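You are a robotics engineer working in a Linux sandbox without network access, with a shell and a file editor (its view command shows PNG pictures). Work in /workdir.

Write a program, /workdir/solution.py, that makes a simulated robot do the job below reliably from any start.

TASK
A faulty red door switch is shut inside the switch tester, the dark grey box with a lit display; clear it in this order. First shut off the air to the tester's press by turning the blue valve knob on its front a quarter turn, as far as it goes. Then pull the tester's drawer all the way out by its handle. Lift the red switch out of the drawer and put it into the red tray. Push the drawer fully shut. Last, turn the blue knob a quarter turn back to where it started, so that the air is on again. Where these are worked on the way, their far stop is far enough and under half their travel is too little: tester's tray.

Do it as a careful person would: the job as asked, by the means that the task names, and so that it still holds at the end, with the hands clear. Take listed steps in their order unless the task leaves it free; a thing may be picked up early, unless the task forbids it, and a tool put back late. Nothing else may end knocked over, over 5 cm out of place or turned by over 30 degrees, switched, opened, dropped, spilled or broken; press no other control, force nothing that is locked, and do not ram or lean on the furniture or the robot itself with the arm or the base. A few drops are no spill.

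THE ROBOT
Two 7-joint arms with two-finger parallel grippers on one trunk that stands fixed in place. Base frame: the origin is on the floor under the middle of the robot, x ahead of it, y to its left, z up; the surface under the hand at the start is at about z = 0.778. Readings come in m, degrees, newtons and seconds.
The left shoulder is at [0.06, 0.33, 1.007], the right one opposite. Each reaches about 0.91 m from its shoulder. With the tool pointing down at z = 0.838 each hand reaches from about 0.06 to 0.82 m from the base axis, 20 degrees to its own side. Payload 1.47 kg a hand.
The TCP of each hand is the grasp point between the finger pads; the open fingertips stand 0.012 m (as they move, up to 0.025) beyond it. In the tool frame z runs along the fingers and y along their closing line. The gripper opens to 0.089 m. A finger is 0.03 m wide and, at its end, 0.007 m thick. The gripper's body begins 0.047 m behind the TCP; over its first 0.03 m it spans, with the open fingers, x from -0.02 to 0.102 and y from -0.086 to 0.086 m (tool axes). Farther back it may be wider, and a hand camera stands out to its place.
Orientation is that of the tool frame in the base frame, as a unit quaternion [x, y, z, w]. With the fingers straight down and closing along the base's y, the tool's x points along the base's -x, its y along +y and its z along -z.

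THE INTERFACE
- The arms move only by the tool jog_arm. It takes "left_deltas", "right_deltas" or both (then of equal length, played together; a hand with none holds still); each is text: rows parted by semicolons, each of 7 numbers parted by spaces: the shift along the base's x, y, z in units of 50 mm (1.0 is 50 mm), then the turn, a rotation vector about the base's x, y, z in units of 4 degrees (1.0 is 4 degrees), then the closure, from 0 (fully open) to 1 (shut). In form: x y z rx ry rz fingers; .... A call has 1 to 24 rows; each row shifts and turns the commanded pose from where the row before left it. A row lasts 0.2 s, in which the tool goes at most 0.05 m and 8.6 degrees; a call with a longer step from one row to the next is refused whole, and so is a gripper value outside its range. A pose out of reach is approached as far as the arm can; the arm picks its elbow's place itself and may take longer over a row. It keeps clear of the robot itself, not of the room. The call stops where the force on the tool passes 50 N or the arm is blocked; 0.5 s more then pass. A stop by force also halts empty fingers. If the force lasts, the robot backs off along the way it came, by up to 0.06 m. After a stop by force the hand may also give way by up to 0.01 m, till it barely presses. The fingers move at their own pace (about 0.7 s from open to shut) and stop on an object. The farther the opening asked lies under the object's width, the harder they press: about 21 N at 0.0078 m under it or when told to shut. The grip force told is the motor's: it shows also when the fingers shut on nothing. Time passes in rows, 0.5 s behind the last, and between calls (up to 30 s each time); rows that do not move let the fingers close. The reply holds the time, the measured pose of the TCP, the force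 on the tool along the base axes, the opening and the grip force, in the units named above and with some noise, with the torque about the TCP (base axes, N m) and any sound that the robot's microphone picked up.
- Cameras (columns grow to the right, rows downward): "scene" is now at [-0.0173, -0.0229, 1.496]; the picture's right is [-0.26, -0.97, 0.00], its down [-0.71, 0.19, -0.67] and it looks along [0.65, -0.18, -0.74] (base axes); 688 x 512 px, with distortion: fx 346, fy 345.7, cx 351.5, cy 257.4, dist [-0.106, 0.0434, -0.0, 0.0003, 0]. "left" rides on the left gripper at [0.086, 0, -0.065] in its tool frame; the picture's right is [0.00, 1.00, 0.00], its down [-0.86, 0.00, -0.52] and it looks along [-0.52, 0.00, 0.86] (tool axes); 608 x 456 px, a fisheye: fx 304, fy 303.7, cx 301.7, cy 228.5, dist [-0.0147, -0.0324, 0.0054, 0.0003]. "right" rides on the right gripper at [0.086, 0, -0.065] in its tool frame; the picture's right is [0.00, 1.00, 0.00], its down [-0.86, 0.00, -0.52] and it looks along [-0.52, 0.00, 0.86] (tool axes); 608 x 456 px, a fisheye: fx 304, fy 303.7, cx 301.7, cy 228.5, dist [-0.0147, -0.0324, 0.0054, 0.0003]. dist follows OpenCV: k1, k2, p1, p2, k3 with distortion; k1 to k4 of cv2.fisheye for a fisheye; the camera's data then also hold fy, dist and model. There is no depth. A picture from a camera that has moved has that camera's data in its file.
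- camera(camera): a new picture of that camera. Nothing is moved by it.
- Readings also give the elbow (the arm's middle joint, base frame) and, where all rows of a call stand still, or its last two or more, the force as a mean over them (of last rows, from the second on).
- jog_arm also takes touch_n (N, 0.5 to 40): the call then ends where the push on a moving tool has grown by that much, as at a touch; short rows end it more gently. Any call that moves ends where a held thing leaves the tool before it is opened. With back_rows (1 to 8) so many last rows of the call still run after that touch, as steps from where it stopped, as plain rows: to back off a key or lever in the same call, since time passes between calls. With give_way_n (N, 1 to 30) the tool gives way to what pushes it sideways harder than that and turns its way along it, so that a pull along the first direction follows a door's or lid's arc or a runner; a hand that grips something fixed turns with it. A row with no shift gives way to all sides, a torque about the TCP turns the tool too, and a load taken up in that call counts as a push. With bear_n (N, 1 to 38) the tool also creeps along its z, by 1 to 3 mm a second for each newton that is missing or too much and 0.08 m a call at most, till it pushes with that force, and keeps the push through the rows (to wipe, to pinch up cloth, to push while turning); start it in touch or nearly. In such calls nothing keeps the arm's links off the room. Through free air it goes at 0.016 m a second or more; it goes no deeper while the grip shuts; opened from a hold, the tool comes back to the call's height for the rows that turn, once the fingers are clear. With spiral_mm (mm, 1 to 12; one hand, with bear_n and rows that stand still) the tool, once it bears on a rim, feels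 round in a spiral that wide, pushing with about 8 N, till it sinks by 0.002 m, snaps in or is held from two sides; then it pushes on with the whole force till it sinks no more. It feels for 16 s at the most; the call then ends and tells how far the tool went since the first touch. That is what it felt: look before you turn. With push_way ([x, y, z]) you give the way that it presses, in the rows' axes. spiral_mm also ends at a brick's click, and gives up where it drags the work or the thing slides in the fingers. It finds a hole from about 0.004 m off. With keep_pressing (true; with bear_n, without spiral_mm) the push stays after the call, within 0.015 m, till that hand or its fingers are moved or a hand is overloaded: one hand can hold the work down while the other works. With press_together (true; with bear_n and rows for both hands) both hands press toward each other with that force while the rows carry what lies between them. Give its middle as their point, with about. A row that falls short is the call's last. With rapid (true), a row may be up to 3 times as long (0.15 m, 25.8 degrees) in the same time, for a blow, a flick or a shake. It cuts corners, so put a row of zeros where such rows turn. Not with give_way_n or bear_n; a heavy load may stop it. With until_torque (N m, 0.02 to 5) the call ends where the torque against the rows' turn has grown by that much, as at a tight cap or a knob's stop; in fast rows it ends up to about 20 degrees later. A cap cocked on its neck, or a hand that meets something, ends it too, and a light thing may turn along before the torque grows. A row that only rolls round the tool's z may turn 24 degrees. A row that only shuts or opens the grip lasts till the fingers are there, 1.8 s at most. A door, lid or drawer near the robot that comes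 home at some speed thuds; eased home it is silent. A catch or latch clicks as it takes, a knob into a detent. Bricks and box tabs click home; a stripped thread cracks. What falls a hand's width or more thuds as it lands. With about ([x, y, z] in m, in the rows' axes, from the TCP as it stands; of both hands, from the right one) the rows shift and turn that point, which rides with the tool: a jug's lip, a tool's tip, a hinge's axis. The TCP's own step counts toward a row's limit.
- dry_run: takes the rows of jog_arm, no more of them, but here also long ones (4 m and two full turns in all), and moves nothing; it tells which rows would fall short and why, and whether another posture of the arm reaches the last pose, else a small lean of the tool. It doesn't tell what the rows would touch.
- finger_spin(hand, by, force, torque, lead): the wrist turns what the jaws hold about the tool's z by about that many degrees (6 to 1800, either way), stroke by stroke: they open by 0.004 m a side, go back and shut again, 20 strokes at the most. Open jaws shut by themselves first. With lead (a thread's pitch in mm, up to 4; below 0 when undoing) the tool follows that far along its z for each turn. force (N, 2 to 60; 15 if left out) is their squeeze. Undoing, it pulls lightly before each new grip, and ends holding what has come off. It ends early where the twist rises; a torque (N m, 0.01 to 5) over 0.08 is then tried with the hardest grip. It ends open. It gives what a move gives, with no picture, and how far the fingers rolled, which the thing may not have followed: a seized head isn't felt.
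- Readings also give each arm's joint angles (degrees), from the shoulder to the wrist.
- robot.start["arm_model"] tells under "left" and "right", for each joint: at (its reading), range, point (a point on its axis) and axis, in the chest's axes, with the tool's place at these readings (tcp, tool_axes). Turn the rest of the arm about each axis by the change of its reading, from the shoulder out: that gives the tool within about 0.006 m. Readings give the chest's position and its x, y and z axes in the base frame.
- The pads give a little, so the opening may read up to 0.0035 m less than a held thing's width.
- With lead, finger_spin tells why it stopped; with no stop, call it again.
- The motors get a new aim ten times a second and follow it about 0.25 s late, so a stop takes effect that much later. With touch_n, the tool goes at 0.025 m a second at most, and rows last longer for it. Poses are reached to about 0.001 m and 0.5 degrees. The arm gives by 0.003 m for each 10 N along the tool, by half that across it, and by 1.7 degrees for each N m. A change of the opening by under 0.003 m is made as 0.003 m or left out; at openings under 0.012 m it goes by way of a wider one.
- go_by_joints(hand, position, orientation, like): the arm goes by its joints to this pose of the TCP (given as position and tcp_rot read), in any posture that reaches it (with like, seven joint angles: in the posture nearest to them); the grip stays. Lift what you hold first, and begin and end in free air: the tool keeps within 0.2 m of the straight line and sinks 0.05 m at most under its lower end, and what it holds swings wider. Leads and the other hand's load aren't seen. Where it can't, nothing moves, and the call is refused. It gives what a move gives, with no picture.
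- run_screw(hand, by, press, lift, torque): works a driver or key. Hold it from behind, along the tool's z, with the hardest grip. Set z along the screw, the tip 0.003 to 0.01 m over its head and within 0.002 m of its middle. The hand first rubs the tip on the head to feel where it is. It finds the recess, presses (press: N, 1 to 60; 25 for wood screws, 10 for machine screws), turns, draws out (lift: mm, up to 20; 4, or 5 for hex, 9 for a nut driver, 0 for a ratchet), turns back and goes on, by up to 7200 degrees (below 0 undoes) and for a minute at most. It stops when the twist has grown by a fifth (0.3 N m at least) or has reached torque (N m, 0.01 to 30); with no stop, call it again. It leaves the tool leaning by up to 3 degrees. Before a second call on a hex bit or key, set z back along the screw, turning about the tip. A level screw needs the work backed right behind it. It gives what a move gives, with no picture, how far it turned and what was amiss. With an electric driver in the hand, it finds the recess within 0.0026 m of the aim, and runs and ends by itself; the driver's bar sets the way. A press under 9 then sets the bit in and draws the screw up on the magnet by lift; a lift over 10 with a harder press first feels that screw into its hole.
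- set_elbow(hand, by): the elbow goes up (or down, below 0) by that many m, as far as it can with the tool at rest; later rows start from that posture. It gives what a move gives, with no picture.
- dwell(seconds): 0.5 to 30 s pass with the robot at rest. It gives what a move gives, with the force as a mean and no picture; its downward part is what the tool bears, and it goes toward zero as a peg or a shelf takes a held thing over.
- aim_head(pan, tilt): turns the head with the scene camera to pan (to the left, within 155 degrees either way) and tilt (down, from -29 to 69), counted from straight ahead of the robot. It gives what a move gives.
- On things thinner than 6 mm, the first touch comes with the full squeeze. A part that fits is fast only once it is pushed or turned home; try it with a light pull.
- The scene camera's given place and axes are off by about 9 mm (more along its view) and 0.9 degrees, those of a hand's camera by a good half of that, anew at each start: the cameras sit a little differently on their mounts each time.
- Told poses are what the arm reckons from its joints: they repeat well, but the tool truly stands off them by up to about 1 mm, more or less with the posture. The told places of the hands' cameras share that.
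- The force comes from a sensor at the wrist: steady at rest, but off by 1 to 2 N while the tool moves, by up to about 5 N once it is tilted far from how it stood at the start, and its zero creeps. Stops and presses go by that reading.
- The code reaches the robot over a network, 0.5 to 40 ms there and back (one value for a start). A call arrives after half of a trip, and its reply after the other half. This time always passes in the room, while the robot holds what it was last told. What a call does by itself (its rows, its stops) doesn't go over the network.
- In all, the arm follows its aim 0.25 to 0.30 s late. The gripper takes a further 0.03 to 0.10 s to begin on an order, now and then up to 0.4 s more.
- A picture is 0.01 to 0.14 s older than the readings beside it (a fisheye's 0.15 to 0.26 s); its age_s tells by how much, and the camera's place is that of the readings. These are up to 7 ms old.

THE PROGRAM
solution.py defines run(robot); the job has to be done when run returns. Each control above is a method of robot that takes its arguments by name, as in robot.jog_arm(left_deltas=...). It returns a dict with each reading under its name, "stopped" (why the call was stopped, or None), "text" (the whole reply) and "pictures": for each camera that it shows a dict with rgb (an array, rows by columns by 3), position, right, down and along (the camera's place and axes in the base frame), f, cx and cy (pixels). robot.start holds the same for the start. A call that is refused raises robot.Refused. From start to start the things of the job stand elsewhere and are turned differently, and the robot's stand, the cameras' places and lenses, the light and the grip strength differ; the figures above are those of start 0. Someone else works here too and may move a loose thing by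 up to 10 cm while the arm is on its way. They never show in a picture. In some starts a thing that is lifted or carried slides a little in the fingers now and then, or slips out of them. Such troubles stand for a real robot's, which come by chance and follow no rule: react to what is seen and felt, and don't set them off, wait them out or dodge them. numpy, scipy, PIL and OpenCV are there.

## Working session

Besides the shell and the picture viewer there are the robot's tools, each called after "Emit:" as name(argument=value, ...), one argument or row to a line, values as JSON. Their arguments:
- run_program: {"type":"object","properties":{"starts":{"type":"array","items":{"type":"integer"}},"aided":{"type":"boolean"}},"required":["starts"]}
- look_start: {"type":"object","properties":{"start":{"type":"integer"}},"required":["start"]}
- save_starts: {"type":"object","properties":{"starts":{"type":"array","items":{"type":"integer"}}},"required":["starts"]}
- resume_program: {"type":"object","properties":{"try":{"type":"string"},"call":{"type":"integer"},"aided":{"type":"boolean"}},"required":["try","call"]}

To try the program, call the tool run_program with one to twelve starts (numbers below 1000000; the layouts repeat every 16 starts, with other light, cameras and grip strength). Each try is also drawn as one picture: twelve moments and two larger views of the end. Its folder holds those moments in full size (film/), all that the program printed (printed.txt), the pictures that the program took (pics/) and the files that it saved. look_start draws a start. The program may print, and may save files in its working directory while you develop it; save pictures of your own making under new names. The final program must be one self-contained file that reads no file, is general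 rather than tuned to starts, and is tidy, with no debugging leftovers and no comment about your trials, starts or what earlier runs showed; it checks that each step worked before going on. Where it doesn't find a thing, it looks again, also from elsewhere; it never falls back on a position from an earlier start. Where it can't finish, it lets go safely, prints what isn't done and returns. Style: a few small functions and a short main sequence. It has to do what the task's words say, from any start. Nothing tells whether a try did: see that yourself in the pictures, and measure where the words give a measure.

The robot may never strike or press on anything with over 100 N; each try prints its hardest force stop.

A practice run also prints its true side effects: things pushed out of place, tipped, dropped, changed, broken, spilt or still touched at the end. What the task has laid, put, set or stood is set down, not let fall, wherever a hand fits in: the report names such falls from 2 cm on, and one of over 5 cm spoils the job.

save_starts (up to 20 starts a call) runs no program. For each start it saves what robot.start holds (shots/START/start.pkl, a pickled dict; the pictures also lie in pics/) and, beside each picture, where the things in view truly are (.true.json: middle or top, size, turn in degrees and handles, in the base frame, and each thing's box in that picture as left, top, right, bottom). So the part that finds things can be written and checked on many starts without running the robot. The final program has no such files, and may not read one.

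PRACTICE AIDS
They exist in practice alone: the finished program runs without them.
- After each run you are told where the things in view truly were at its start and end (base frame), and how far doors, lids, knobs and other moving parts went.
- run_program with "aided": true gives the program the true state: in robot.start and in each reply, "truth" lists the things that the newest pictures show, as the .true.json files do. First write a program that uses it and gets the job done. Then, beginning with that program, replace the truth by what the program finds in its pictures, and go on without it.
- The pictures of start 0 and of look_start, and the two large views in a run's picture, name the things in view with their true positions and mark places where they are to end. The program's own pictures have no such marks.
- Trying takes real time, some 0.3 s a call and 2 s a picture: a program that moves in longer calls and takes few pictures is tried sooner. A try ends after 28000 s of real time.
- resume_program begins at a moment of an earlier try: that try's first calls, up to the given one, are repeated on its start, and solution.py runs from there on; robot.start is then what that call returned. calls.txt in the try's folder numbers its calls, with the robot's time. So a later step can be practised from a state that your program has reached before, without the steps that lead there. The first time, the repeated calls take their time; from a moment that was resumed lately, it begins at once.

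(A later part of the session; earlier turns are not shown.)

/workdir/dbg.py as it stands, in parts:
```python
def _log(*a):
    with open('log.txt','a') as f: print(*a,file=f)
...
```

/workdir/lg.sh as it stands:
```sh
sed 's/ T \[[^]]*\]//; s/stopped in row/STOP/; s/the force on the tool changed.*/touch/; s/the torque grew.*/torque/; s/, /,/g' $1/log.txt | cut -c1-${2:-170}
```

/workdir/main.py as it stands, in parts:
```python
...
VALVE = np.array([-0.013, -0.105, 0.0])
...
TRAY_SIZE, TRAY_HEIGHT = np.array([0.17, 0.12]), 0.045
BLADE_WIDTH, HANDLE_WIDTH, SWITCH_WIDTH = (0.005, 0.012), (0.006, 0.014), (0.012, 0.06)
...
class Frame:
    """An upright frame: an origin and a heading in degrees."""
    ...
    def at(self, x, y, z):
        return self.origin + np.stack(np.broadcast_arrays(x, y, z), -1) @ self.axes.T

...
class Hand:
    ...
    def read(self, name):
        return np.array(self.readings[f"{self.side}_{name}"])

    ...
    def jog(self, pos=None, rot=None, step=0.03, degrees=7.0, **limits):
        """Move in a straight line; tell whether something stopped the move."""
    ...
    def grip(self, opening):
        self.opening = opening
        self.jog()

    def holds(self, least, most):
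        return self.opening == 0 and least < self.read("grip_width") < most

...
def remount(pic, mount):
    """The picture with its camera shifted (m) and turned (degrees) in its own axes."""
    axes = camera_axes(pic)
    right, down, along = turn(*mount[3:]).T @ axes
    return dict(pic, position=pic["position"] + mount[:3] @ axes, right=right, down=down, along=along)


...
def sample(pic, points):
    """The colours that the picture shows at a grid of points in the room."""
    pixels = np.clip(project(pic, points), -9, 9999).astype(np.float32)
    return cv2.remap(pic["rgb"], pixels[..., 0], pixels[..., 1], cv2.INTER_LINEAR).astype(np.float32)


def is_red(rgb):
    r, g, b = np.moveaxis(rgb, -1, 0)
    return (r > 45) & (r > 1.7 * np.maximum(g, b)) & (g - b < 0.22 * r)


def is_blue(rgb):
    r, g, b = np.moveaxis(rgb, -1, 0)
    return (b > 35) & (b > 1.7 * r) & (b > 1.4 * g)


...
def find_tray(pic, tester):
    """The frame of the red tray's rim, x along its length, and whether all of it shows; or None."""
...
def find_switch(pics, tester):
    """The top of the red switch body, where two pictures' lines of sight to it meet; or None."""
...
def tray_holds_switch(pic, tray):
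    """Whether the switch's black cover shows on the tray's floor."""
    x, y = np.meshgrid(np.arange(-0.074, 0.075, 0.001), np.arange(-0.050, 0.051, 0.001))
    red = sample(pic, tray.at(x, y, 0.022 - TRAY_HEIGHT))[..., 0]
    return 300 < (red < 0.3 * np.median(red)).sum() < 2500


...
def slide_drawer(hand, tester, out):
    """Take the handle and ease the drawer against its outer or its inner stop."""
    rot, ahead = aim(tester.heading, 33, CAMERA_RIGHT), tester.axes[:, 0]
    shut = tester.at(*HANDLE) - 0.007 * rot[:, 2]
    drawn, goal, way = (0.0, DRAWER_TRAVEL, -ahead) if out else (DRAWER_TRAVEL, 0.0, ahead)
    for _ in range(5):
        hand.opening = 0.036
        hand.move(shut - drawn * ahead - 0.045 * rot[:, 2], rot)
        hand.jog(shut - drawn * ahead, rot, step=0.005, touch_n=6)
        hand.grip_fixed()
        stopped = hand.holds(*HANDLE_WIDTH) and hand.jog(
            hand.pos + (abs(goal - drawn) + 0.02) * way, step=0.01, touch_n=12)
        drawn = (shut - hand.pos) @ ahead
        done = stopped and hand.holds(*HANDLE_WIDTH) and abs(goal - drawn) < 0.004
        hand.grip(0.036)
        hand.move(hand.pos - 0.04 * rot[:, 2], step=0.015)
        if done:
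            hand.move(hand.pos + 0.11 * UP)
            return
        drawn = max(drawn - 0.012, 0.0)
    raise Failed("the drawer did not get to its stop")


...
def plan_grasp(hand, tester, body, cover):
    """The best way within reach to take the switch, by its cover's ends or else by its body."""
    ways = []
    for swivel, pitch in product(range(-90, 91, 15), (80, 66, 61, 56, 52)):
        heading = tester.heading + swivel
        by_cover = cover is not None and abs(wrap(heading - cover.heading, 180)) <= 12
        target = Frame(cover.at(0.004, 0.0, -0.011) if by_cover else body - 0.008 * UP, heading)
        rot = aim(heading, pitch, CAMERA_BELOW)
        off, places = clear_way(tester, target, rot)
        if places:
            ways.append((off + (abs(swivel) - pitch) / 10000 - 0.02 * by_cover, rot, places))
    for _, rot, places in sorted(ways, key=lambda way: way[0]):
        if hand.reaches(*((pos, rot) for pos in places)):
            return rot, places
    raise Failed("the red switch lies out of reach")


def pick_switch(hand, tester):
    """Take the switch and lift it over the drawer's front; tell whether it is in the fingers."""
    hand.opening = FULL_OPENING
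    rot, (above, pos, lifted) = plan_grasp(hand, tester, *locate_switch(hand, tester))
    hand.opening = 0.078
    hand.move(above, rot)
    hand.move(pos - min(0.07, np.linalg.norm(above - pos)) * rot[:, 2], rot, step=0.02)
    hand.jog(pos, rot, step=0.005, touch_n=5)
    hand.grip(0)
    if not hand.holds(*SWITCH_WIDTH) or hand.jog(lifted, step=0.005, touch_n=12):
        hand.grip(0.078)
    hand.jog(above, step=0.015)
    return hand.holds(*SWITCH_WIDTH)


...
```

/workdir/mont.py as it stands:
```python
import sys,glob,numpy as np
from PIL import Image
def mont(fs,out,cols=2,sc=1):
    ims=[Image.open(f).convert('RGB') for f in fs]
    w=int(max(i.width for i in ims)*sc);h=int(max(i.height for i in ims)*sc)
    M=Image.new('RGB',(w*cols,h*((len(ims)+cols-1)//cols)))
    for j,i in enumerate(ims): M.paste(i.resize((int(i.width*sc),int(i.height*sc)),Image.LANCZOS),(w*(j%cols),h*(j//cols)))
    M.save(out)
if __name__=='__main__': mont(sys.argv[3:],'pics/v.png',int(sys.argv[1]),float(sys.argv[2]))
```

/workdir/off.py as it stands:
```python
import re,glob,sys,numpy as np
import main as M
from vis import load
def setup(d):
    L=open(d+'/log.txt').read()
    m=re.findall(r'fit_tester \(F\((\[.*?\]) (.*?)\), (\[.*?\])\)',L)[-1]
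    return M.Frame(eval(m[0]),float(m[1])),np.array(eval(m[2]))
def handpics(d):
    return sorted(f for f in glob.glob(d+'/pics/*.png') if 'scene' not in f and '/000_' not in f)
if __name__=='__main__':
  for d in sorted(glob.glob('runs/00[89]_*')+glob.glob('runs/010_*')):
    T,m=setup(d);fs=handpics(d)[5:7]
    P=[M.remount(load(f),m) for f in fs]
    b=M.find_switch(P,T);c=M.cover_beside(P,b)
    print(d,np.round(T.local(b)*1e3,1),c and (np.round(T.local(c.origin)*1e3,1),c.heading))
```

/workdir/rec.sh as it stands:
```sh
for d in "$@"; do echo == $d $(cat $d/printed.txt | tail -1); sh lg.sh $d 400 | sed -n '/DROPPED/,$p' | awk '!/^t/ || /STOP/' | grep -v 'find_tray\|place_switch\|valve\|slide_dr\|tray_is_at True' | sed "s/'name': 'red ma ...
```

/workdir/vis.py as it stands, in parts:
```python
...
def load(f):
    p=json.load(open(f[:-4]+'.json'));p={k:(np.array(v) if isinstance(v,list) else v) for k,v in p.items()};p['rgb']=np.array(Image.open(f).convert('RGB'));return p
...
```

```bash
cd /workdir && sh rec.sh runs/012_start37 runs/012_start38 runs/012_start40 runs/012_start41 | grep -v 'find_switch None' | uniq; for s in 37 38 40 41; do ls runs/012_start$s/pics | grep png | tail -n +10 | tr '\n' ' ' | sed 's/.png//g'; echo; done
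```

```text
== runs/012_start37 Stopped: the red switch was not found. Not done: put the red switch into the red tray, push the drawer shut, turn the air on.
DROPPED at [0.7241,0.2503,0.9166]
>> pick_switch False
== runs/012_start38 Stopped: the red switch was not found. Not done: put the red switch into the red tray, push the drawer shut, turn the air on.
DROPPED at [0.7103,-0.2505,0.9391]
>> pick_switch False
   TRUE {'centre': [0.742,-0.248,0.846],'yaw': -116.0,'tilt': 90
>> find_switch [0.745,-0.239,0.851]
>> cover_beside None
>> plan_grasp (R(0,66),([0.694,-0.239,0.959],[0.735,-0.239,0.866],[0.734,-0.239,0.909]))
>> pick_switch True
   TRUE {'centre': [0.335,-0.223,0.947],'yaw': -106.0,'tilt': 105
   TRUE {'centre': [0.373,-0.234,0.865],'yaw': -106.0,'tilt': 105
t 124.7 [0.3752,-0.2367,0.8151] [0.7,-0.4,16.5] F [-0.1,-1.2,0.5] w 0.0499 STOP 20 (right hand): touch
   TRUE {'centre': [0.366,-0.234,0.791],'yaw': -100.0,'tilt': 79
>> tray_holds_switch False
   TRUE {'centre': [0.366,-0.234,0.791],'yaw': -100.0,'tilt': 79
== runs/012_start40 Stopped: the red switch was not found. Not done: put the red switch into the red tray, push the drawer shut, turn the air on.
DROPPED at [0.5704,0.1253,0.9494]
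   TRUE {'centre': [0.472,-0.011,0.787],'yaw': -83.0,'tilt': 79
>> tray_holds_switch False
   TRUE {'centre': [0.472,-0.011,0.787],'yaw': -83.0,'tilt': 79
== runs/012_start41 Stopped: the red switch was not found. Not done: put the red switch into the red tray, push the drawer shut, turn the air on.
DROPPED at [0.555,-0.172,0.958]
   TRUE {'centre': [0.567,-0.209,0.805],'yaw': -100.0,'tilt': 158
>> tray_holds_switch False
   TRUE {'centre': [0.567,-0.209,0.805],'yaw': -100.0,'tilt': 158
>> find_switch [0.553,-0.199,0.821]
>> cover_beside F([0.5512,-0.1789,0.8236] -56.0)
>> plan_grasp (R(31,52),([0.448,-0.262,0.957],[0.529,-0.214,0.837],[0.527,-0.215,0.88]))
>> pick_switch False
   TRUE {'centre': [0.517,-0.174,0.789],'yaw': -107.0,'tilt': 77
>> find_switch [0.517,-0.165,0.789]
>> cover_beside F([0.5309,-0.1805,0.7925] 160.0)
>> plan_grasp (R(1,80),([0.487,-0.165,0.957],[0.513,-0.165,0.806],[0.513,-0.165,0.85]))
>> pick_switch True
   TRUE {'centre': [0.337,-0.204,0.944],'yaw': -71.0,'tilt': 102
   TRUE {'centre': [0.348,-0.174,0.869],'yaw': -72.0,'tilt': 102
t 169.6 [0.3498,-0.1758,0.8109] [-0.1,0.6,13.7] F [0.4,0.3,-0.6] w 0.0508 STOP 20 (right hand): touch
   TRUE {'centre': [0.344,-0.177,0.791],'yaw': -70.0,'tilt': 79
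>> tray_holds_switch False
   TRUE {'centre': [0.344,-0.177,0.791],'yaw': -70.0,'tilt': 79
048_left 051_left 066_left 070_left 073_left 076_left 080_left 083_left 087_left 090_left 094_left 097_left 101_left 104_left 
048_right 052_right 067_right 070_right 085_right 089_right 097_right 101_right 104_right 108_right 111_right 114_right 118_right 121_right 124_right 128_right 131_right 134_right 138_right 
048_left 051_left 067_left 072_left 076_left 080_left 083_left 087_left 090_left 094_left 097_left 101_left 104_left 108_left 111_left 115_left 118_left 
048_right 051_right 068_right 072_right 077_right 081_right 084_right 087_right 091_right 094_right 098_right 111_right 114_right 117_right 121_right 134_right 138_right 146_right 150_right 153_right 156_right 159_right 163_right 166_right 169_right 173_right 176_right 179_right 183_right 186_right 
```

```bash
cd /workdir && python3 mont.py 3 0.9 runs/012_start37/pics/066_left.png runs/012_start37/pics/073_left.png runs/012_start38/pics/097_right.png runs/012_start40/pics/094_left.png runs/012_start40/pics/115_left.png runs/012_start41/pics/146_right.png
```

```text
(no output)
```

View /workdir/pics/v.png

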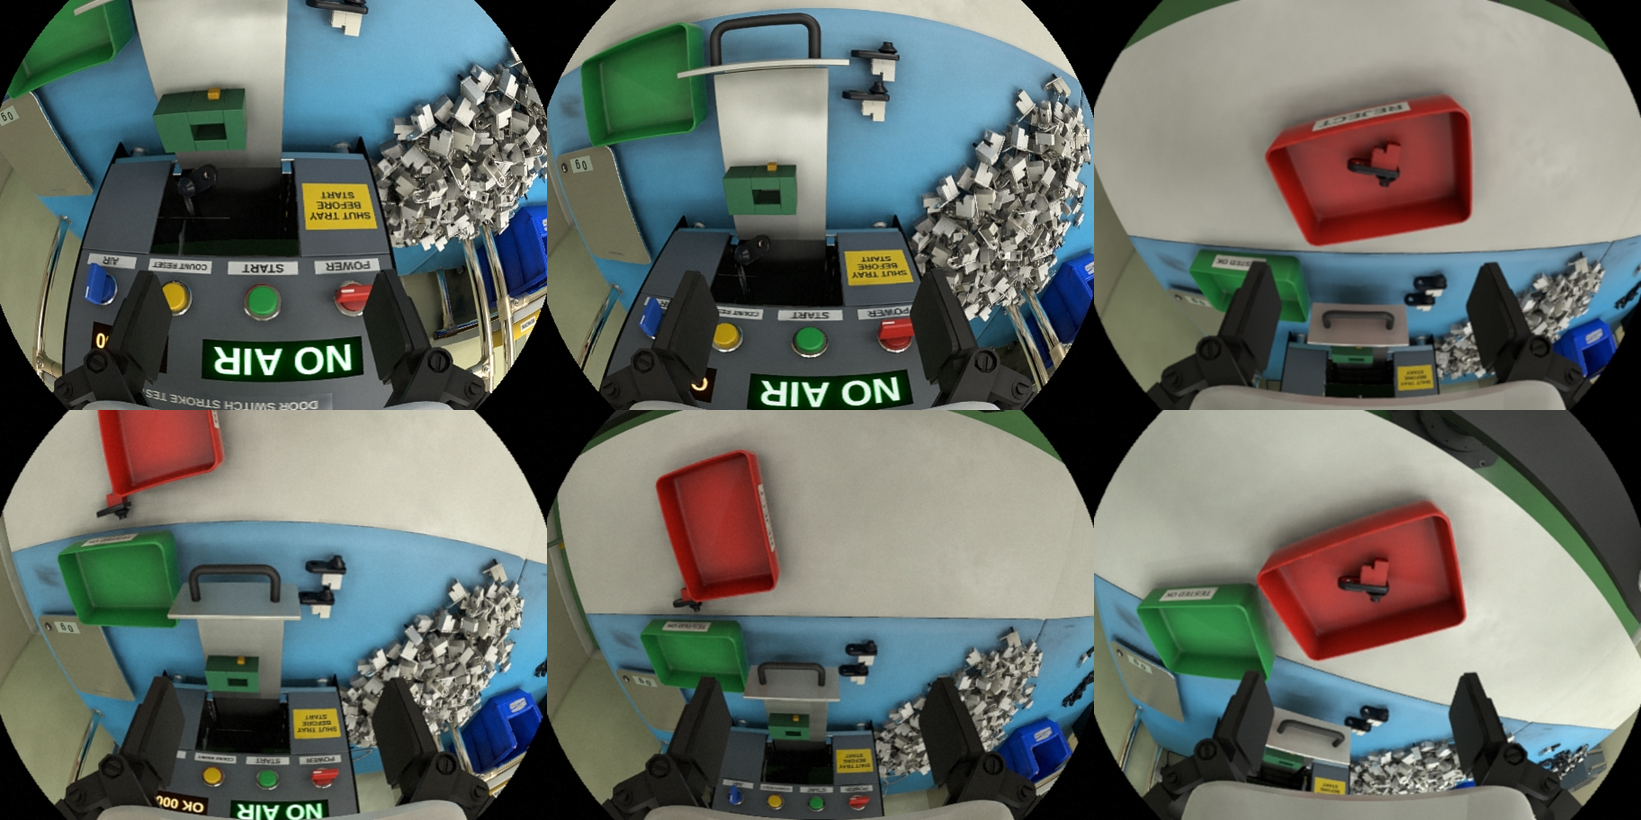

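```bash
cd /workdir && cat > off3.py <<'EOF'
from off import *
import cv2
from PIL import Image
def stats(pic,tray):
    x, y = np.meshgrid(np.arange(-0.074, 0.075, 0.001), np.arange(-0.050, 0.051, 0.001))
    rgb=M.sample(pic, tray.at(x, y, 0.022 - M.TRAY_HEIGHT));red=rgb[...,0]
    notred=~M.is_red(rgb)&(red<0.5*np.median(red))
    return rgb,[int((red<k*np.median(red)).sum()) for k in (.3,.4,.5)],int(notred.sum()),int((red<1.5*rgb[...,1]).sum()),int(np.median(red))
ims=[]
items=[(d,handpics(d)[9]) for d in sorted(glob.glob('runs/00[89]_*')+glob.glob('runs/010_*'))]
items+=[('runs/012_start38','runs/012_start38/pics/097_right.png'),('runs/012_start41','runs/012_start41/pics/146_right.png'),('runs/012_start40','runs/012_start40/pics/076_left.png'),('runs/012_start41','runs/012_start41/pics/077_right.png'),('runs/011_start33','runs/011_start33/pics/077_left.png'),('runs/011_start45','runs/011_start45/pics/080_left.png')]
for d,f in items:
    T,m=setup(d);p=M.remount(load(f),m);tray,w=M.find_tray(p,T)
    rgb,*r=stats(p,tray);print(d,w,*r);ims.append(rgb)
Image.fromarray(np.vstack([np.hstack(ims[i:i+6]) for i in range(0,30,6)]).astype('u1')).resize((1341,757)).save('pics/v.png')
EOF
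python3 off3.py
```

```text
runs/008_start16 True [594, 763, 1045] 800 374 151
runs/008_start17 True [798, 915, 1009] 895 416 141
runs/008_start18 True [829, 929, 998] 903 473 133
runs/008_start19 True [752, 964, 1138] 904 393 137
runs/008_start21 True [628, 785, 973] 809 467 151
runs/008_start22 True [559, 730, 1000] 787 490 149
runs/009_start23 True [718, 936, 1146] 786 305 173
runs/009_start24 True [707, 842, 930] 795 402 167
runs/009_start25 True [586, 826, 1260] 773 381 151
runs/009_start26 True [852, 946, 1049] 924 346 134
runs/009_start27 True [834, 1055, 1271] 1000 373 129
runs/009_start29 True [705, 879, 1293] 826 400 163
runs/009_start30 True [643, 860, 1139] 869 389 134
runs/009_start31 True [573, 745, 996] 753 375 147
runs/010_start1003 True [822, 1026, 1217] 959 361 135
runs/010_start123461 True [643, 787, 951] 816 464 136
runs/010_start20417 True [617, 746, 916] 803 440 142
runs/010_start250008 True [639, 797, 891] 756 436 150
runs/010_start400015 True [808, 984, 1220] 964 348 120
runs/010_start5210 True [629, 797, 986] 838 518 162
runs/010_start654322 True [867, 951, 1020] 945 395 124
runs/010_start77734 True [785, 960, 1126] 876 555 160
runs/010_start800109 True [665, 841, 1146] 770 416 170
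runs/010_start999996 True [560, 772, 954] 787 514 162
runs/012_start38 True [238, 591, 865] 518 512 132
runs/012_start41 True [208, 531, 938] 469 386 145
runs/012_start40 True [0, 0, 20] 0 0 144
runs/012_start41 True [5, 108, 378] 0 0 168
runs/011_start33 True [0, 0, 54] 0 166 157
runs/011_start45 True [21, 148, 713] 0 0 169
```

View /workdir/pics/v.png

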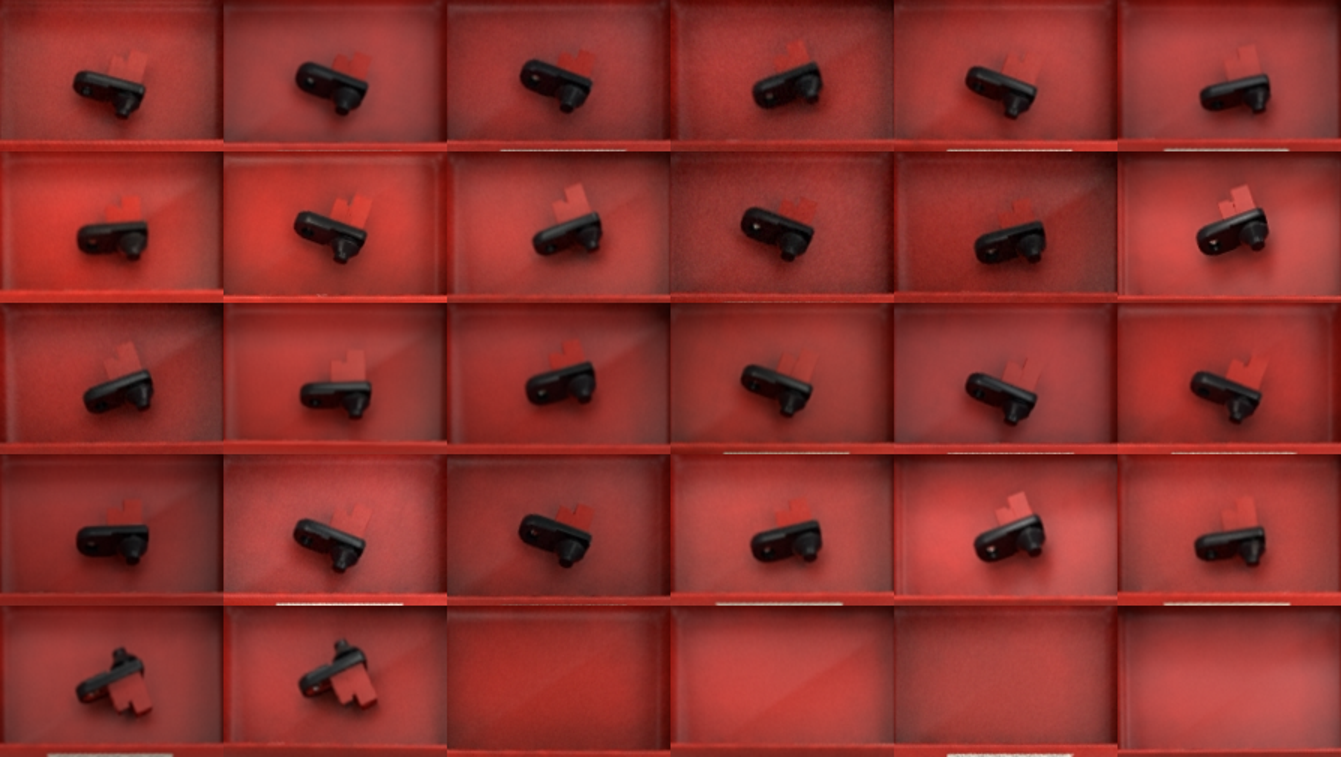

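```bash
cd /workdir && cat > off4.py <<'EOF'
from off import *
np.set_printoptions(suppress=True,precision=2,linewidth=200)
for d in sorted(glob.glob('runs/00[89]_*')+glob.glob('runs/010_*')):
    T,m=setup(d);fs=handpics(d);P=[M.remount(load(f),m) for f in fs]
    tray,w=M.find_tray(P[7],T)
    rgb=M.sample(P[8], tray.at(*np.meshgrid(np.arange(-0.074, 0.075, 0.002), np.arange(-0.048, 0.049, 0.002)), 0.0));red=M.is_red(rgb)
    br=rgb.max(-1)>90;ratio=rgb[...,0]/np.maximum(rgb[...,1:].max(-1),1)
    b=M.find_switch(P[5:7],T)
    s=M.sample(P[5],M.Frame(b,0).at(*np.meshgrid(np.arange(-.005,.006,.001),np.arange(-.005,.006,.001)),0.)).reshape(-1,3)
    v=[]
    for p,on in ((P[4],0),(P[10],1)):
        def be(y,z):
            depth, along = np.meshgrid([-0.023, -0.021, -0.019], [-0.015, -0.013, 0.013, 0.015])
            c=M.sample(p, T.at(depth, M.VALVE[1] + y * along, z * along));blue = M.is_blue(c)
            return min(blue[:2].mean(), blue[2:].mean())
        v+=[be(1,0),be(0,1)]
    print(d[9:].ljust(12),'red %.2f other %.3f'%(red.mean(),(~red&br).mean()),np.percentile(ratio[br],[1,10,50]),'body',np.median(s,0),'valve',np.array(v))
EOF
python3 off4.py
```

```text
start16      red 0.82 other 0.001 [2.26 2.57 2.92] body [157.  38.  31.] valve [0.   0.83 0.83 0.  ]
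start17      red 0.80 other 0.002 [2.08 2.41 2.62] body [144.  36.  31.] valve [0. 1. 1. 0.]
start18      red 0.80 other 0.002 [2.07 2.48 3.14] body [155.  39.  34.] valve [0.   0.83 1.   0.  ]
start19      red 0.82 other 0.002 [2.37 2.85 3.24] body [150.  38.  32.] valve [0.   0.83 0.67 0.  ]
start21      red 0.81 other 0.001 [2.28 2.51 2.98] body [165.  42.  36.] valve [0. 1. 1. 0.]
start22      red 0.78 other 0.002 [2.   2.25 2.58] body [164.  41.  35.] valve [0.   0.83 0.83 0.  ]
start23      red 0.85 other 0.001 [2.2  2.75 3.86] body [185.  43.  34.] valve [0.   0.83 0.67 0.  ]
start24      red 0.82 other 0.002 [2.31 3.09 3.8 ] body [184.  45.  36.] valve [0. 1. 1. 0.]
start25      red 0.79 other 0.002 [2.3  2.66 2.97] body [145.  36.  29.] valve [0.   0.67 0.83 0.  ]
start26      red 0.84 other 0.000 [2.3  2.5  2.96] body [155.  37.  30.] valve [0. 1. 1. 0.]
start27      red 0.77 other 0.001 [2.03 2.55 3.55] body [156.  37.  31.] valve [0. 1. 1. 0.]
start29      red 0.81 other 0.001 [2.13 2.37 2.95] body [165.  40.  33.] valve [0. 1. 1. 0.]
start30      red 0.81 other 0.001 [2.   2.49 3.43] body [143.  34.  28.] valve [0.   0.83 1.   0.  ]
start31      red 0.82 other 0.002 [2.   2.43 3.25] body [148.  36.  30.] valve [0.   1.   0.83 0.  ]
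start1003    red 0.81 other 0.002 [2.05 2.44 3.4 ] body [158.  39.  33.] valve [0. 1. 1. 0.]
start123461  red 0.83 other 0.000 [2.25 2.48 3.07] body [153.  39.  31.] valve [0.   1.   0.83 0.  ]
start20417   red 0.80 other 0.004 [2.13 2.44 2.69] body [152.  39.  34.] valve [0. 1. 1. 0.]
start250008  red 0.78 other 0.001 [2.33 3.16 3.78] body [170.  42.  36.] valve [0.   0.83 0.67 0.  ]
start400015  red 0.82 other 0.001 [2.08 2.49 3.21] body [130.  32.  27.] valve [0. 1. 1. 0.]
start5210    red 0.87 other 0.003 [2.09 2.38 2.92] body [166.  42.  36.] valve [0. 1. 1. 0.]
start654322  red 0.80 other 0.001 [2.06 2.44 3.04] body [142.  36.  30.] valve [0. 1. 1. 0.]
start77734   red 0.83 other 0.002 [2.   2.28 2.66] body [166.  42.  34.] valve [0.   0.83 1.   0.  ]
start800109  red 0.82 other 0.001 [2.08 2.25 2.96] body [172.  43.  36.] valve [0.   1.   0.83 0.  ]
start999996  red 0.86 other 0.003 [2.18 2.48 2.88] body [169.  41.  34.] valve [0. 1. 1. 0.]
```

```bash
cd /workdir && python3 - <<'EOF'
s=open('main.py').read()
def rep(a,b):
    global s
    assert s.count(a)==1,a
    s=s.replace(a,b)
rep('''    red = sample(pic, tray.at(x, y, 0.022 - TRAY_HEIGHT))[..., 0]
    return 300 < (red < 0.3 * np.median(red)).sum() < 2500
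''','''    rgb = sample(pic, tray.at(x, y, 0.022 - TRAY_HEIGHT))
    return 150 < (~is_red(rgb) & (rgb[..., 0] < 0.5 * np.median(rgb[..., 0]))).sum() < 3000
''')
rep("(80, 66, 61, 56, 52)","(88, 78, 66, 61, 56, 52)")
rep("off + (abs(swivel) - pitch) / 10000 - 0.02 * by_cover","off + 0.0001 * abs(swivel) - 0.0005 * pitch - 0.015 * by_cover")
rep('''        hand.grip(0.078)
    hand.jog(above, step=0.015)
''','''        hand.grip(0.078)
        hand.jog(lifted, step=0.01)
    hand.jog(above, step=0.015)
''')
rep('''        drawn = (shut - hand.pos) @ ahead
        done = stopped and hand.holds(*HANDLE_WIDTH) and abs(goal - drawn) < 0.004
''','''        drawn = (shut - hand.pos) @ ahead
        done = stopped and hand.holds(*HANDLE_WIDTH) and abs(goal - drawn) < 0.004
        if done:
            hand.jog(hand.pos + 0.0015 * way)
''')
open('main.py','w').write(s)
EOF
python3 off2.py | cut -c1-150 | sed -n '7,30p'
cat > shift.py <<'EOF'


import random as _r, os as _o
_rng = _r.Random(_o.urandom(8))
def _off(t, d):
    a = _rng.uniform(0, 6.283)
    _log('TRAY OFFSET', round(d * np.cos(a), 3), round(d * np.sin(a), 3))
    return Frame(t.origin + d * np.array([np.cos(a), np.sin(a), 0]), t.heading + _rng.uniform(-25, 25))
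_survey, _view, _n = survey, view_tray, []
def survey(robot):
    h, t, tray = _survey(robot)
    return h, t, _off(tray, 0.11)
def view_tray(hand, tester, tray):
    t, pic = _view(hand, tester, tray)
    if hand.holds(*SWITCH_WIDTH) and not _n:
        _n.append(1)
        t = _off(t, _rng.uniform(0.03, 0.1))
    return t, pic
EOF
(cat main.py dbg.py shift.py drop.py; echo "DROP_ROWS=(3,19)") > solution.py
```

```text
runs/009_start30 body [ -16.    8. -119.] cover ([-36.0, 1.0, -116.0], -8) grasp [ -37.     0.5 -102.2] head 0 pitch 66 2.7s
runs/009_start31 body [ -18.    8. -117.] cover ([-37.0, 0.0, -114.0], -8) grasp [ -36.3   -0.1 -102.4] head 0 pitch 66 2.9s
runs/009_start24 body [ -16.    7. -119.] cover ([-35.0, -2.0, -116.0], -4) grasp [ -36.    -1.9 -103. ] head 0 pitch 61 2.9s
runs/009_start25 body [ -18.    8. -118.] cover ([-37.0, 1.0, -115.0], -8) grasp [ -36.5    0.2 -102.3] head 0 pitch 61 2.9s
runs/009_start24 body [ -16.    7. -119.] cover ([-35.0, -2.0, -116.0], -4) grasp [ -35.7   -1.9 -102. ] head 0 pitch 56 2.9s
runs/009_start25 body [ -18.    8. -118.] cover ([-37.0, 1.0, -115.0], -8) grasp [ -34.2    0.2 -103.3] head 0 pitch 56 3.0s
runs/009_start24 body [ -16.    7. -119.] cover ([-35.0, -2.0, -116.0], -4) grasp [ -33.    -1.9 -103. ] head 0 pitch 52 3.1s
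runs/009_start25 body [ -18.    8. -118.] cover ([-37.0, 1.0, -115.0], -8) grasp [ -33.5    0.2 -102.3] head 0 pitch 52 2.6s
runs/011_start32 68_right.png body [-50.  -6. -89.] cover ([-69.0, -13.0, -86.0], -8) grasp [-67.9 -14.1 -74.3] head 0 pitch 88 2.6s
runs/011_start32 75_right.png body [-49.  -6. -89.] cover None grasp [-54.1  -5.9 -74.4] head 0 pitch 78 2.6s
runs/011_start33 081_left.png body [-153.   64. -143.] cover ([-172.0, 73.0, -140.0], 4) grasp [-133.    67.  -125.9] head -90 pitch 88 2.6s
runs/011_start33 088_left.png none
runs/011_start35 067_left.png body [ -11.   32. -123.] cover None grasp [ -28.3   32.  -103.2] head 0 pitch 61 3.0s
runs/011_start35 084_left.png body [  -1.   31. -121.] cover None grasp [ -28.8   31.2 -102.7] head 0 pitch 52 3.0s
runs/011_start36 068_left.png body [-58.  21. -91.] cover ([-77.0, 13.0, -88.0], -4) grasp [-73.7  12.4 -76.1] head 0 pitch 88 2.8s
runs/011_start36 075_left.png body [-60.  21. -87.] cover None grasp [-64.7  21.2 -72.9] head 0 pitch 78 2.7s
runs/011_start45 083_left.png none
runs/011_start45 090_left.png body [-211.   -2.  -91.] cover ([-226.0, -16.0, -88.0], 72) grasp [-218.    -1.7  -76.5] head 0 pitch 88 2.3s
```

Emit:
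run_program(
  starts=[42,43,44,46,47,61],
  aided=true,
)

```text
start 42: the program ran to its end; ended at 132 s after 91 calls; force stops 0; side effects: none; picture: runs/013_start42/film.png
truly, at the start (base frame, m): tester's air valve middle [0.808, 0.095, 0.968], turned to 90.0 degrees (shut 0.0, open 90.0); tester's tray middle [0.903, 0.198, 0.837], slid to 0.0 (shut 0.0, open 0.19); red reject tray middle [0.35, 0.281, 0.8], turned -138.0 degrees; green OK tray middle [0.63, 0.035, 0.802], turned -90.0 degrees
truly, at the end (base frame, m): tester's air valve middle [0.808, 0.095, 0.968], turned to -0.0 degrees (shut 0.0, open 90.0); tester's tray middle [0.713, 0.198, 0.837], slid to 0.1898 (shut 0.0, open 0.19); red reject tray middle [0.35, 0.281, 0.8], turned -138.0 degrees; green OK tray middle [0.63, 0.035, 0.802], turned -90.0 degrees; rubber cover middle [0.614, 0.301, 0.791], turned -90.0 degrees; covered door switch middle [0.631, 0.301, 0.791], turned -90.0 degrees; count reset button middle [0.815, 0.165, 0.968], slid to -0.0 (shut 0.0, open 0.004); start button middle [0.815, 0.235, 0.968], slid to -0.0 (shut 0.0, open 0.004); rubber cover middle [0.659, 0.293, 0.791], turned -90.0 degrees; covered door switch middle [0.676, 0.293, 0.791], turned -90.0 degrees; tester's power switch middle [0.808, 0.305, 0.968], turned to 90.0 degrees (shut 0.0, open 90.0)
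truly, parts that move: tester's air valve turns from 0 (shut) to 90 (open) degrees: 90 at the start, -0 to 90 on the way, -0 at the end; tester's tray slides from 0 (shut) to 190 (open) mm: 0 at the start, 0 to 190 on the way, 189.8 at the end; start button slides from 0 (shut) to 4 (open) mm: -0 at the start, -0 to -0 on the way, -0 at the end; count reset button slides from 0 (shut) to 4 (open) mm: -0 at the start, -0 to -0 on the way, -0 at the end; tester's power switch turns from 0 (shut) to 90 (open) degrees: 90 at the start, 90 to 90 on the way, 90 at the end; cover's boot slides from 0 (shut) to 4 (open) mm: 0 at the start, 0 to 0 on the way, 0 at the end; switch plunger slides from 0 (shut) to 8 (open) mm: 0 at the start, 0 to 0.1 on the way, 0.1 at the end; tester's ram slides from 0 (shut) to 27 (open) mm: -0 at the start, -0 to -0 on the way, -0 at the end
Stopped: the red switch was not found. Not done: put the red switch into the red tray, push the drawer shut, turn the air on.

start 43: the program ran to its end; ended at 180 s after 110 calls; force stops 0; side effects: none; picture: runs/013_start43/film.png
truly, at the start (base frame, m): tester's air valve middle [0.758, 0.045, 0.968], turned to 90.0 degrees (shut 0.0, open 90.0); tester's tray middle [0.853, 0.147, 0.837], slid to 0.0 (shut 0.0, open 0.19); red reject tray middle [0.414, -0.045, 0.8], turned 105.0 degrees; green OK tray middle [0.58, -0.015, 0.802], turned -90.0 degrees; parts scale tare button middle [0.669, -0.225, 0.799], slid to -0.0 (shut 0.0, open 0.002)
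truly, at the end (base frame, m): tester's air valve middle [0.758, 0.045, 0.968], turned to 90.0 degrees (shut 0.0, open 90.0); tester's tray middle [0.853, 0.147, 0.837], slid to -0.0 (shut 0.0, open 0.19); red master switch middle [0.428, -0.047, 0.791], turned -83.0 degrees; red reject tray middle [0.415, -0.046, 0.8], turned 105.0 degrees; count reset button middle [0.765, 0.115, 0.968], slid to -0.0 (shut 0.0, open 0.004); start button middle [0.765, 0.185, 0.968], slid to -0.0 (shut 0.0, open 0.004); tester's power switch middle [0.758, 0.255, 0.968], turned to 90.0 degrees (shut 0.0, open 90.0); green OK tray middle [0.58, -0.015, 0.802], turned -90.0 degrees; rubber cover middle [0.609, 0.243, 0.791], turned -90.0 degrees; rubber cover middle [0.564, 0.251, 0.791], turned -90.0 degrees; covered door switch middle [0.581, 0.251, 0.791], turned -90.0 degrees; covered door switch middle [0.626, 0.243, 0.791], turned -90.0 degrees; rubber cover middle [0.411, -0.049, 0.794], turned -83.0 degrees; bare door switch middle [0.725, 0.351, 0.801], turned -74.0 degrees; bare door switch middle [0.758, 0.348, 0.788], turned 12.0 degrees; bare door switch middle [0.677, 0.411, 0.8], turned 40.0 degrees
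truly, parts that move: tester's air valve turns from 0 (shut) to 90 (open) degrees: 90 at the start, -0 to 90 on the way, 90 at the end; tester's tray slides from 0 (shut) to 190 (open) mm: 0 at the start, 0 to 190 on the way, -0 at the end; parts scale tare button slides from 0 (shut) to 2 (open) mm: -0 at the start, -0 to -0 on the way, -0 at the end; count reset button slides from 0 (shut) to 4 (open) mm: -0 at the start, -0 to -0 on the way, -0 at the end; start button slides from 0 (shut) to 4 (open) mm: -0 at the start, -0 to -0 on the way, -0 at the end; tester's power switch turns from 0 (shut) to 90 (open) degrees: 90 at the start, 90 to 90 on the way, 90 at the end; cover's boot slides from 0 (shut) to 4 (open) mm: 0 at the start, 0 to 0 on the way, 0 at the end; switch plunger slides from 0 (shut) to 8 (open) mm: 0 at the start, 0 to 0.1 on the way, -0 at the end

start 44: the program ran to its end; ended at 22 s after 20 calls; force stops 0; side effects: none; picture: runs/013_start44/film.png
truly, at the start (base frame, m): tester's air valve middle [0.758, 0.145, 0.968], turned to 90.0 degrees (shut 0.0, open 90.0); tester's tray middle [0.853, 0.247, 0.837], slid to 0.0 (shut 0.0, open 0.19); red reject tray middle [0.409, 0.416, 0.8], turned -80.0 degrees; rubber cover middle [0.564, 0.351, 0.791], turned -90.0 degrees; covered door switch middle [0.581, 0.351, 0.791], turned -90.0 degrees; tester's power switch middle [0.758, 0.355, 0.968], turned to 90.0 degrees (shut 0.0, open 90.0); rubber cover middle [0.609, 0.343, 0.791], turned -90.0 degrees; covered door switch middle [0.626, 0.343, 0.791], turned -90.0 degrees; start button middle [0.765, 0.285, 0.968], slid to -0.0 (shut 0.0, open 0.004); bare door switch middle [0.599, 0.558, 0.788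], turned -33.0 degrees; bare door switch middle [0.627, 0.6, 0.821], turned 91.0 degrees; bare door switch middle [0.621, 0.621, 0.832], turned 157.0 degrees; bare door switch middle [0.598, 0.599, 0.805], turned -63.0 degrees; bare door switch middle [0.555, 0.631, 0.798], turned -52.0 degrees; bare door switch middle [0.642, 0.566, 0.803], turned 83.0 degrees; bare door switch middle [0.622, 0.613, 0.811], turned -64.0 degrees
truly, at the end (base frame, m): tester's air valve middle [0.758, 0.145, 0.968], turned to 90.0 degrees (shut 0.0, open 90.0); tester's tray middle [0.853, 0.247, 0.837], slid to 0.0 (shut 0.0, open 0.19); red reject tray middle [0.409, 0.416, 0.8], turned -80.0 degrees
truly, parts that move: tester's air valve turns from 0 (shut) to 90 (open) degrees: 90 at the start, 90 to 90 on the way, 90 at the end; tester's tray slides from 0 (shut) to 190 (open) mm: 0 at the start, 0 to 0 on the way, 0 at the end; tester's power switch turns from 0 (shut) to 90 (open) degrees: 90 at the start, 90 to 90 on the way, 90 at the end; start button slides from 0 (shut) to 4 (open) mm: -0 at the start, -0 to -0 on the way, -0 at the end
Stopped: the red tray was not found. Not done: shut off the air, pull the drawer out, put the red switch into the red tray, push the drawer shut, turn the air on.

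start 46: the program ran to its end; ended at 181 s after 112 calls; force stops 0; side effects: none; picture: runs/013_start46/film.png
truly, at the start (base frame, m): tester's air valve middle [0.758, 0.045, 0.968], turned to 90.0 degrees (shut 0.0, open 90.0); tester's tray middle [0.853, 0.148, 0.837], slid to 0.0 (shut 0.0, open 0.19); red reject tray middle [0.402, -0.046, 0.8], turned 112.0 degrees; green OK tray middle [0.58, -0.015, 0.802], turned -90.0 degrees; rubber cover middle [0.564, 0.251, 0.791], turned -90.0 degrees; covered door switch middle [0.581, 0.251, 0.791], turned -90.0 degrees; parts scale tare button middle [0.669, -0.225, 0.799], slid to -0.0 (shut 0.0, open 0.002); rubber cover middle [0.609, 0.243, 0.791], turned -90.0 degrees; covered door switch middle [0.626, 0.243, 0.791], turned -90.0 degrees
truly, at the end (base frame, m): tester's air valve middle [0.758, 0.045, 0.968], turned to 90.0 degrees (shut 0.0, open 90.0); tester's tray middle [0.853, 0.148, 0.837], slid to -0.0 (shut 0.0, open 0.19); red master switch middle [0.404, -0.049, 0.791], turned -100.0 degrees; red reject tray middle [0.402, -0.046, 0.8], turned 111.0 degrees; count reset button middle [0.765, 0.115, 0.968], slid to -0.0 (shut 0.0, open 0.004); start button middle [0.765, 0.185, 0.968], slid to -0.0 (shut 0.0, open 0.004); tester's power switch middle [0.758, 0.255, 0.968], turned to 90.0 degrees (shut 0.0, open 90.0); green OK tray middle [0.58, -0.015, 0.802], turned -90.0 degrees; rubber cover middle [0.564, 0.251, 0.791], turned -90.0 degrees; rubber cover middle [0.609, 0.243, 0.791], turned -90.0 degrees; covered door switch middle [0.581, 0.251, 0.791], turned -90.0 degrees; covered door switch middle [0.626, 0.243, 0.791], turned -90.0 degrees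; rubber cover middle [0.387, -0.046, 0.794], turned -100.0 degrees; bare door switch middle [0.725, 0.351, 0.801], turned -74.0 degrees; bare door switch middle [0.757, 0.348, 0.788], turned 12.0 degrees; bare door switch middle [0.677, 0.411, 0.8], turned 40.0 degrees
truly, parts that move: tester's air valve turns from 0 (shut) to 90 (open) degrees: 90 at the start, -0 to 90 on the way, 90 at the end; tester's tray slides from 0 (shut) to 190 (open) mm: 0 at the start, 0 to 190 on the way, -0 at the end; parts scale tare button slides from 0 (shut) to 2 (open) mm: -0 at the start, -0 to -0 on the way, -0 at the end; count reset button slides from 0 (shut) to 4 (open) mm: -0 at the start, -0 to -0 on the way, -0 at the end; start button slides from 0 (shut) to 4 (open) mm: -0 at the start, -0 to -0 on the way, -0 at the end; tester's power switch turns from 0 (shut) to 90 (open) degrees: 90 at the start, 90 to 90 on the way, 90 at the end; cover's boot slides from 0 (shut) to 4 (open) mm: 0 at the start, 0 to 0 on the way, 0 at the end; switch plunger slides from 0 (shut) to 8 (open) mm: 0 at the start, 0 to 0.1 on the way, -0 at the end

start 47: the program ran to its end; ended at 173 s after 110 calls; force stops 0; side effects: none; picture: runs/013_start47/film.png
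truly, at the start (base frame, m): tester's air valve middle [0.758, 0.145, 0.968], turned to 90.0 degrees (shut 0.0, open 90.0); tester's tray middle [0.853, 0.247, 0.837], slid to 0.0 (shut 0.0, open 0.19); red reject tray middle [0.326, 0.081, 0.8], turned 92.0 degrees; rubber cover middle [0.564, 0.351, 0.791], turned -90.0 degrees; covered door switch middle [0.581, 0.351, 0.791], turned -90.0 degrees; green OK tray middle [0.58, 0.085, 0.802], turned -90.0 degrees; rubber cover middle [0.609, 0.343, 0.791], turned -90.0 degrees; covered door switch middle [0.626, 0.343, 0.791], turned -90.0 degrees; start button middle [0.765, 0.285, 0.968], slid to -0.0 (shut 0.0, open 0.004); tester's power switch middle [0.758, 0.355, 0.968], turned to 90.0 degrees (shut 0.0, open 90.0); count reset button middle [0.765, 0.215, 0.968], slid to -0.0 (shut 0.0, open 0.004); parts scale tare button middle [0.669, -0.125, 0.799], slid to -0.0 (shut 0.0, open 0.002)
truly, at the end (base frame, m): tester's air valve middle [0.758, 0.145, 0.968], turned to 90.0 degrees (shut 0.0, open 90.0); tester's tray middle [0.853, 0.247, 0.837], slid to 0.0 (shut 0.0, open 0.19); red master switch middle [0.325, 0.077, 0.793], turned -91.0 degrees; red reject tray middle [0.326, 0.081, 0.8], turned 92.0 degrees; count reset button middle [0.765, 0.215, 0.968], slid to -0.0 (shut 0.0, open 0.004); start button middle [0.765, 0.285, 0.968], slid to -0.0 (shut 0.0, open 0.004); tester's power switch middle [0.758, 0.355, 0.968], turned to 90.0 degrees (shut 0.0, open 90.0); green OK tray middle [0.58, 0.085, 0.802], turned -90.0 degrees; rubber cover middle [0.609, 0.343, 0.791], turned -90.0 degrees; rubber cover middle [0.564, 0.351, 0.791], turned -90.0 degrees; covered door switch middle [0.581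, 0.351, 0.791], turned -90.0 degrees; covered door switch middle [0.626, 0.343, 0.791], turned -90.0 degrees; rubber cover middle [0.308, 0.077, 0.793], turned -91.0 degrees; bare door switch middle [0.725, 0.451, 0.801], turned -74.0 degrees; bare door switch middle [0.758, 0.448, 0.788], turned 12.0 degrees; bare door switch middle [0.74, 0.476, 0.811], turned -67.0 degrees
truly, parts that move: tester's air valve turns from 0 (shut) to 90 (open) degrees: 90 at the start, -0 to 90 on the way, 90 at the end; tester's tray slides from 0 (shut) to 190 (open) mm: 0 at the start, 0 to 190 on the way, 0 at the end; start button slides from 0 (shut) to 4 (open) mm: -0 at the start, -0 to -0 on the way, -0 at the end; tester's power switch turns from 0 (shut) to 90 (open) degrees: 90 at the start, 90 to 90 on the way, 90 at the end; count reset button slides from 0 (shut) to 4 (open) mm: -0 at the start, -0 to -0 on the way, -0 at the end; parts scale tare button slides from 0 (shut) to 2 (open) mm: -0 at the start, -0 to -0 on the way, -0 at the end; cover's boot slides from 0 (shut) to 4 (open) mm: 0 at the start, 0 to 0 on the way, 0 at the end; switch plunger slides from 0 (shut) to 8 (open) mm: 0 at the start, 0 to 0.1 on the way, -0 at the end

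start 61: the program ran to its end; ended at 114 s after 81 calls; force stops 0; side effects: master was dropped, not set down; red master switch was let fall 14 cm into its place; picture: runs/013_start61/film.png
truly, at the start (base frame, m): tester's air valve middle [0.858, 0.145, 0.968], turned to 90.0 degrees (shut 0.0, open 90.0); tester's tray middle [0.953, 0.247, 0.837], slid to 0.0 (shut 0.0, open 0.19); red reject tray middle [0.525, 0.286, 0.802], turned 167.0 degrees
truly, at the end (base frame, m): tester's air valve middle [0.858, 0.145, 0.968], turned to 0.0 degrees (shut 0.0, open 90.0); tester's tray middle [0.763, 0.247, 0.837], slid to 0.19 (shut 0.0, open 0.19); red master switch middle [0.722, 0.193, 0.79], turned 43.0 degrees; red reject tray middle [0.525, 0.286, 0.802], turned 167.0 degrees; start button middle [0.865, 0.285, 0.968], slid to -0.0 (shut 0.0, open 0.004); count reset button middle [0.865, 0.215, 0.968], slid to -0.0 (shut 0.0, open 0.004); tester's power switch middle [0.858, 0.355, 0.968], turned to 90.0 degrees (shut 0.0, open 90.0); cover's boot middle [0.733, 0.185, 0.817], slid to 0.0 (shut 0.0, open 0.004); rubber cover middle [0.734, 0.193, 0.801], turned 43.0 degrees; covered door switch middle [0.726, 0.343, 0.791], turned -90.0 degrees; rubber cover middle [0.709, 0.343, 0.791], turned -90.0 degrees; cover's boot middle [0.699, 0.357, 0.791], slid to 0.0 (shut 0.0, open 0.004); covered door switch middle [0.681, 0.351, 0.791], turned -90.0 degrees; rubber cover middle [0.664, 0.351, 0.791], turned -90.0 degrees; cover's boot middle [0.654, 0.365, 0.791], slid to 0.0 (shut 0.0, open 0.004); bare door switch middle [0.825, 0.451, 0.801], turned -74.0 degrees
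truly, parts that move: tester's air valve turns from 0 (shut) to 90 (open) degrees: 90 at the start, 0 to 90 on the way, 0 at the end; tester's tray slides from 0 (shut) to 190 (open) mm: 0 at the start, 0 to 190 on the way, 190 at the end; count reset button slides from 0 (shut) to 4 (open) mm: -0 at the start, -0 to -0 on the way, -0 at the end; start button slides from 0 (shut) to 4 (open) mm: -0 at the start, -0 to -0 on the way, -0 at the end; tester's power switch turns from 0 (shut) to 90 (open) degrees: 90 at the start, 90 to 90 on the way, 90 at the end; cover's boot slides from 0 (shut) to 4 (open) mm: 0 at the start, 0 to 0 on the way, 0 at the end; switch plunger slides from 0 (shut) to 8 (open) mm: 0 at the start, 0 to 0.1 on the way, 0.1 at the end; tester's ram slides from 0 (shut) to 27 (open) mm: -0 at the start, -0 to -0 on the way, -0 at the end
Stopped: the red switch lies out of reach. Not done: put the red switch into the red tray, push the drawer shut, turn the air on.
```

```bash
cd /workdir && cat runs/013_start44/log.txt | cut -c1-200; python3 mont.py 3 0.75 $(ls runs/013_start44/pics/*scene.png | tail -6)
```

```text
drop row 15
t 2.0 [0.2496, 0.45, 1.2008] [-0.4, 0.0, 0.8] F [-0.2, -0.1, -0.3] T [0.02, -0.02, 0.0] w 0.0888 q [-106, -55, 26, 109, 25, 121, 103]  
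t 5.5 [0.2507, -0.45, 1.1997] [0.7, 0.0, -0.3] F [0.0, 0.5, 0.4] T [-0.06, 0.0, -0.01] w 0.0888 q [54, -60, -27, 108, -29, 125, -158]  
>> find_tray (None, False)
>> find_tray (None, False)
>> find_tray (None, False)
>> find_tray (None, False)
>> find_tray (None, False)
>> find_tray (None, False)
```

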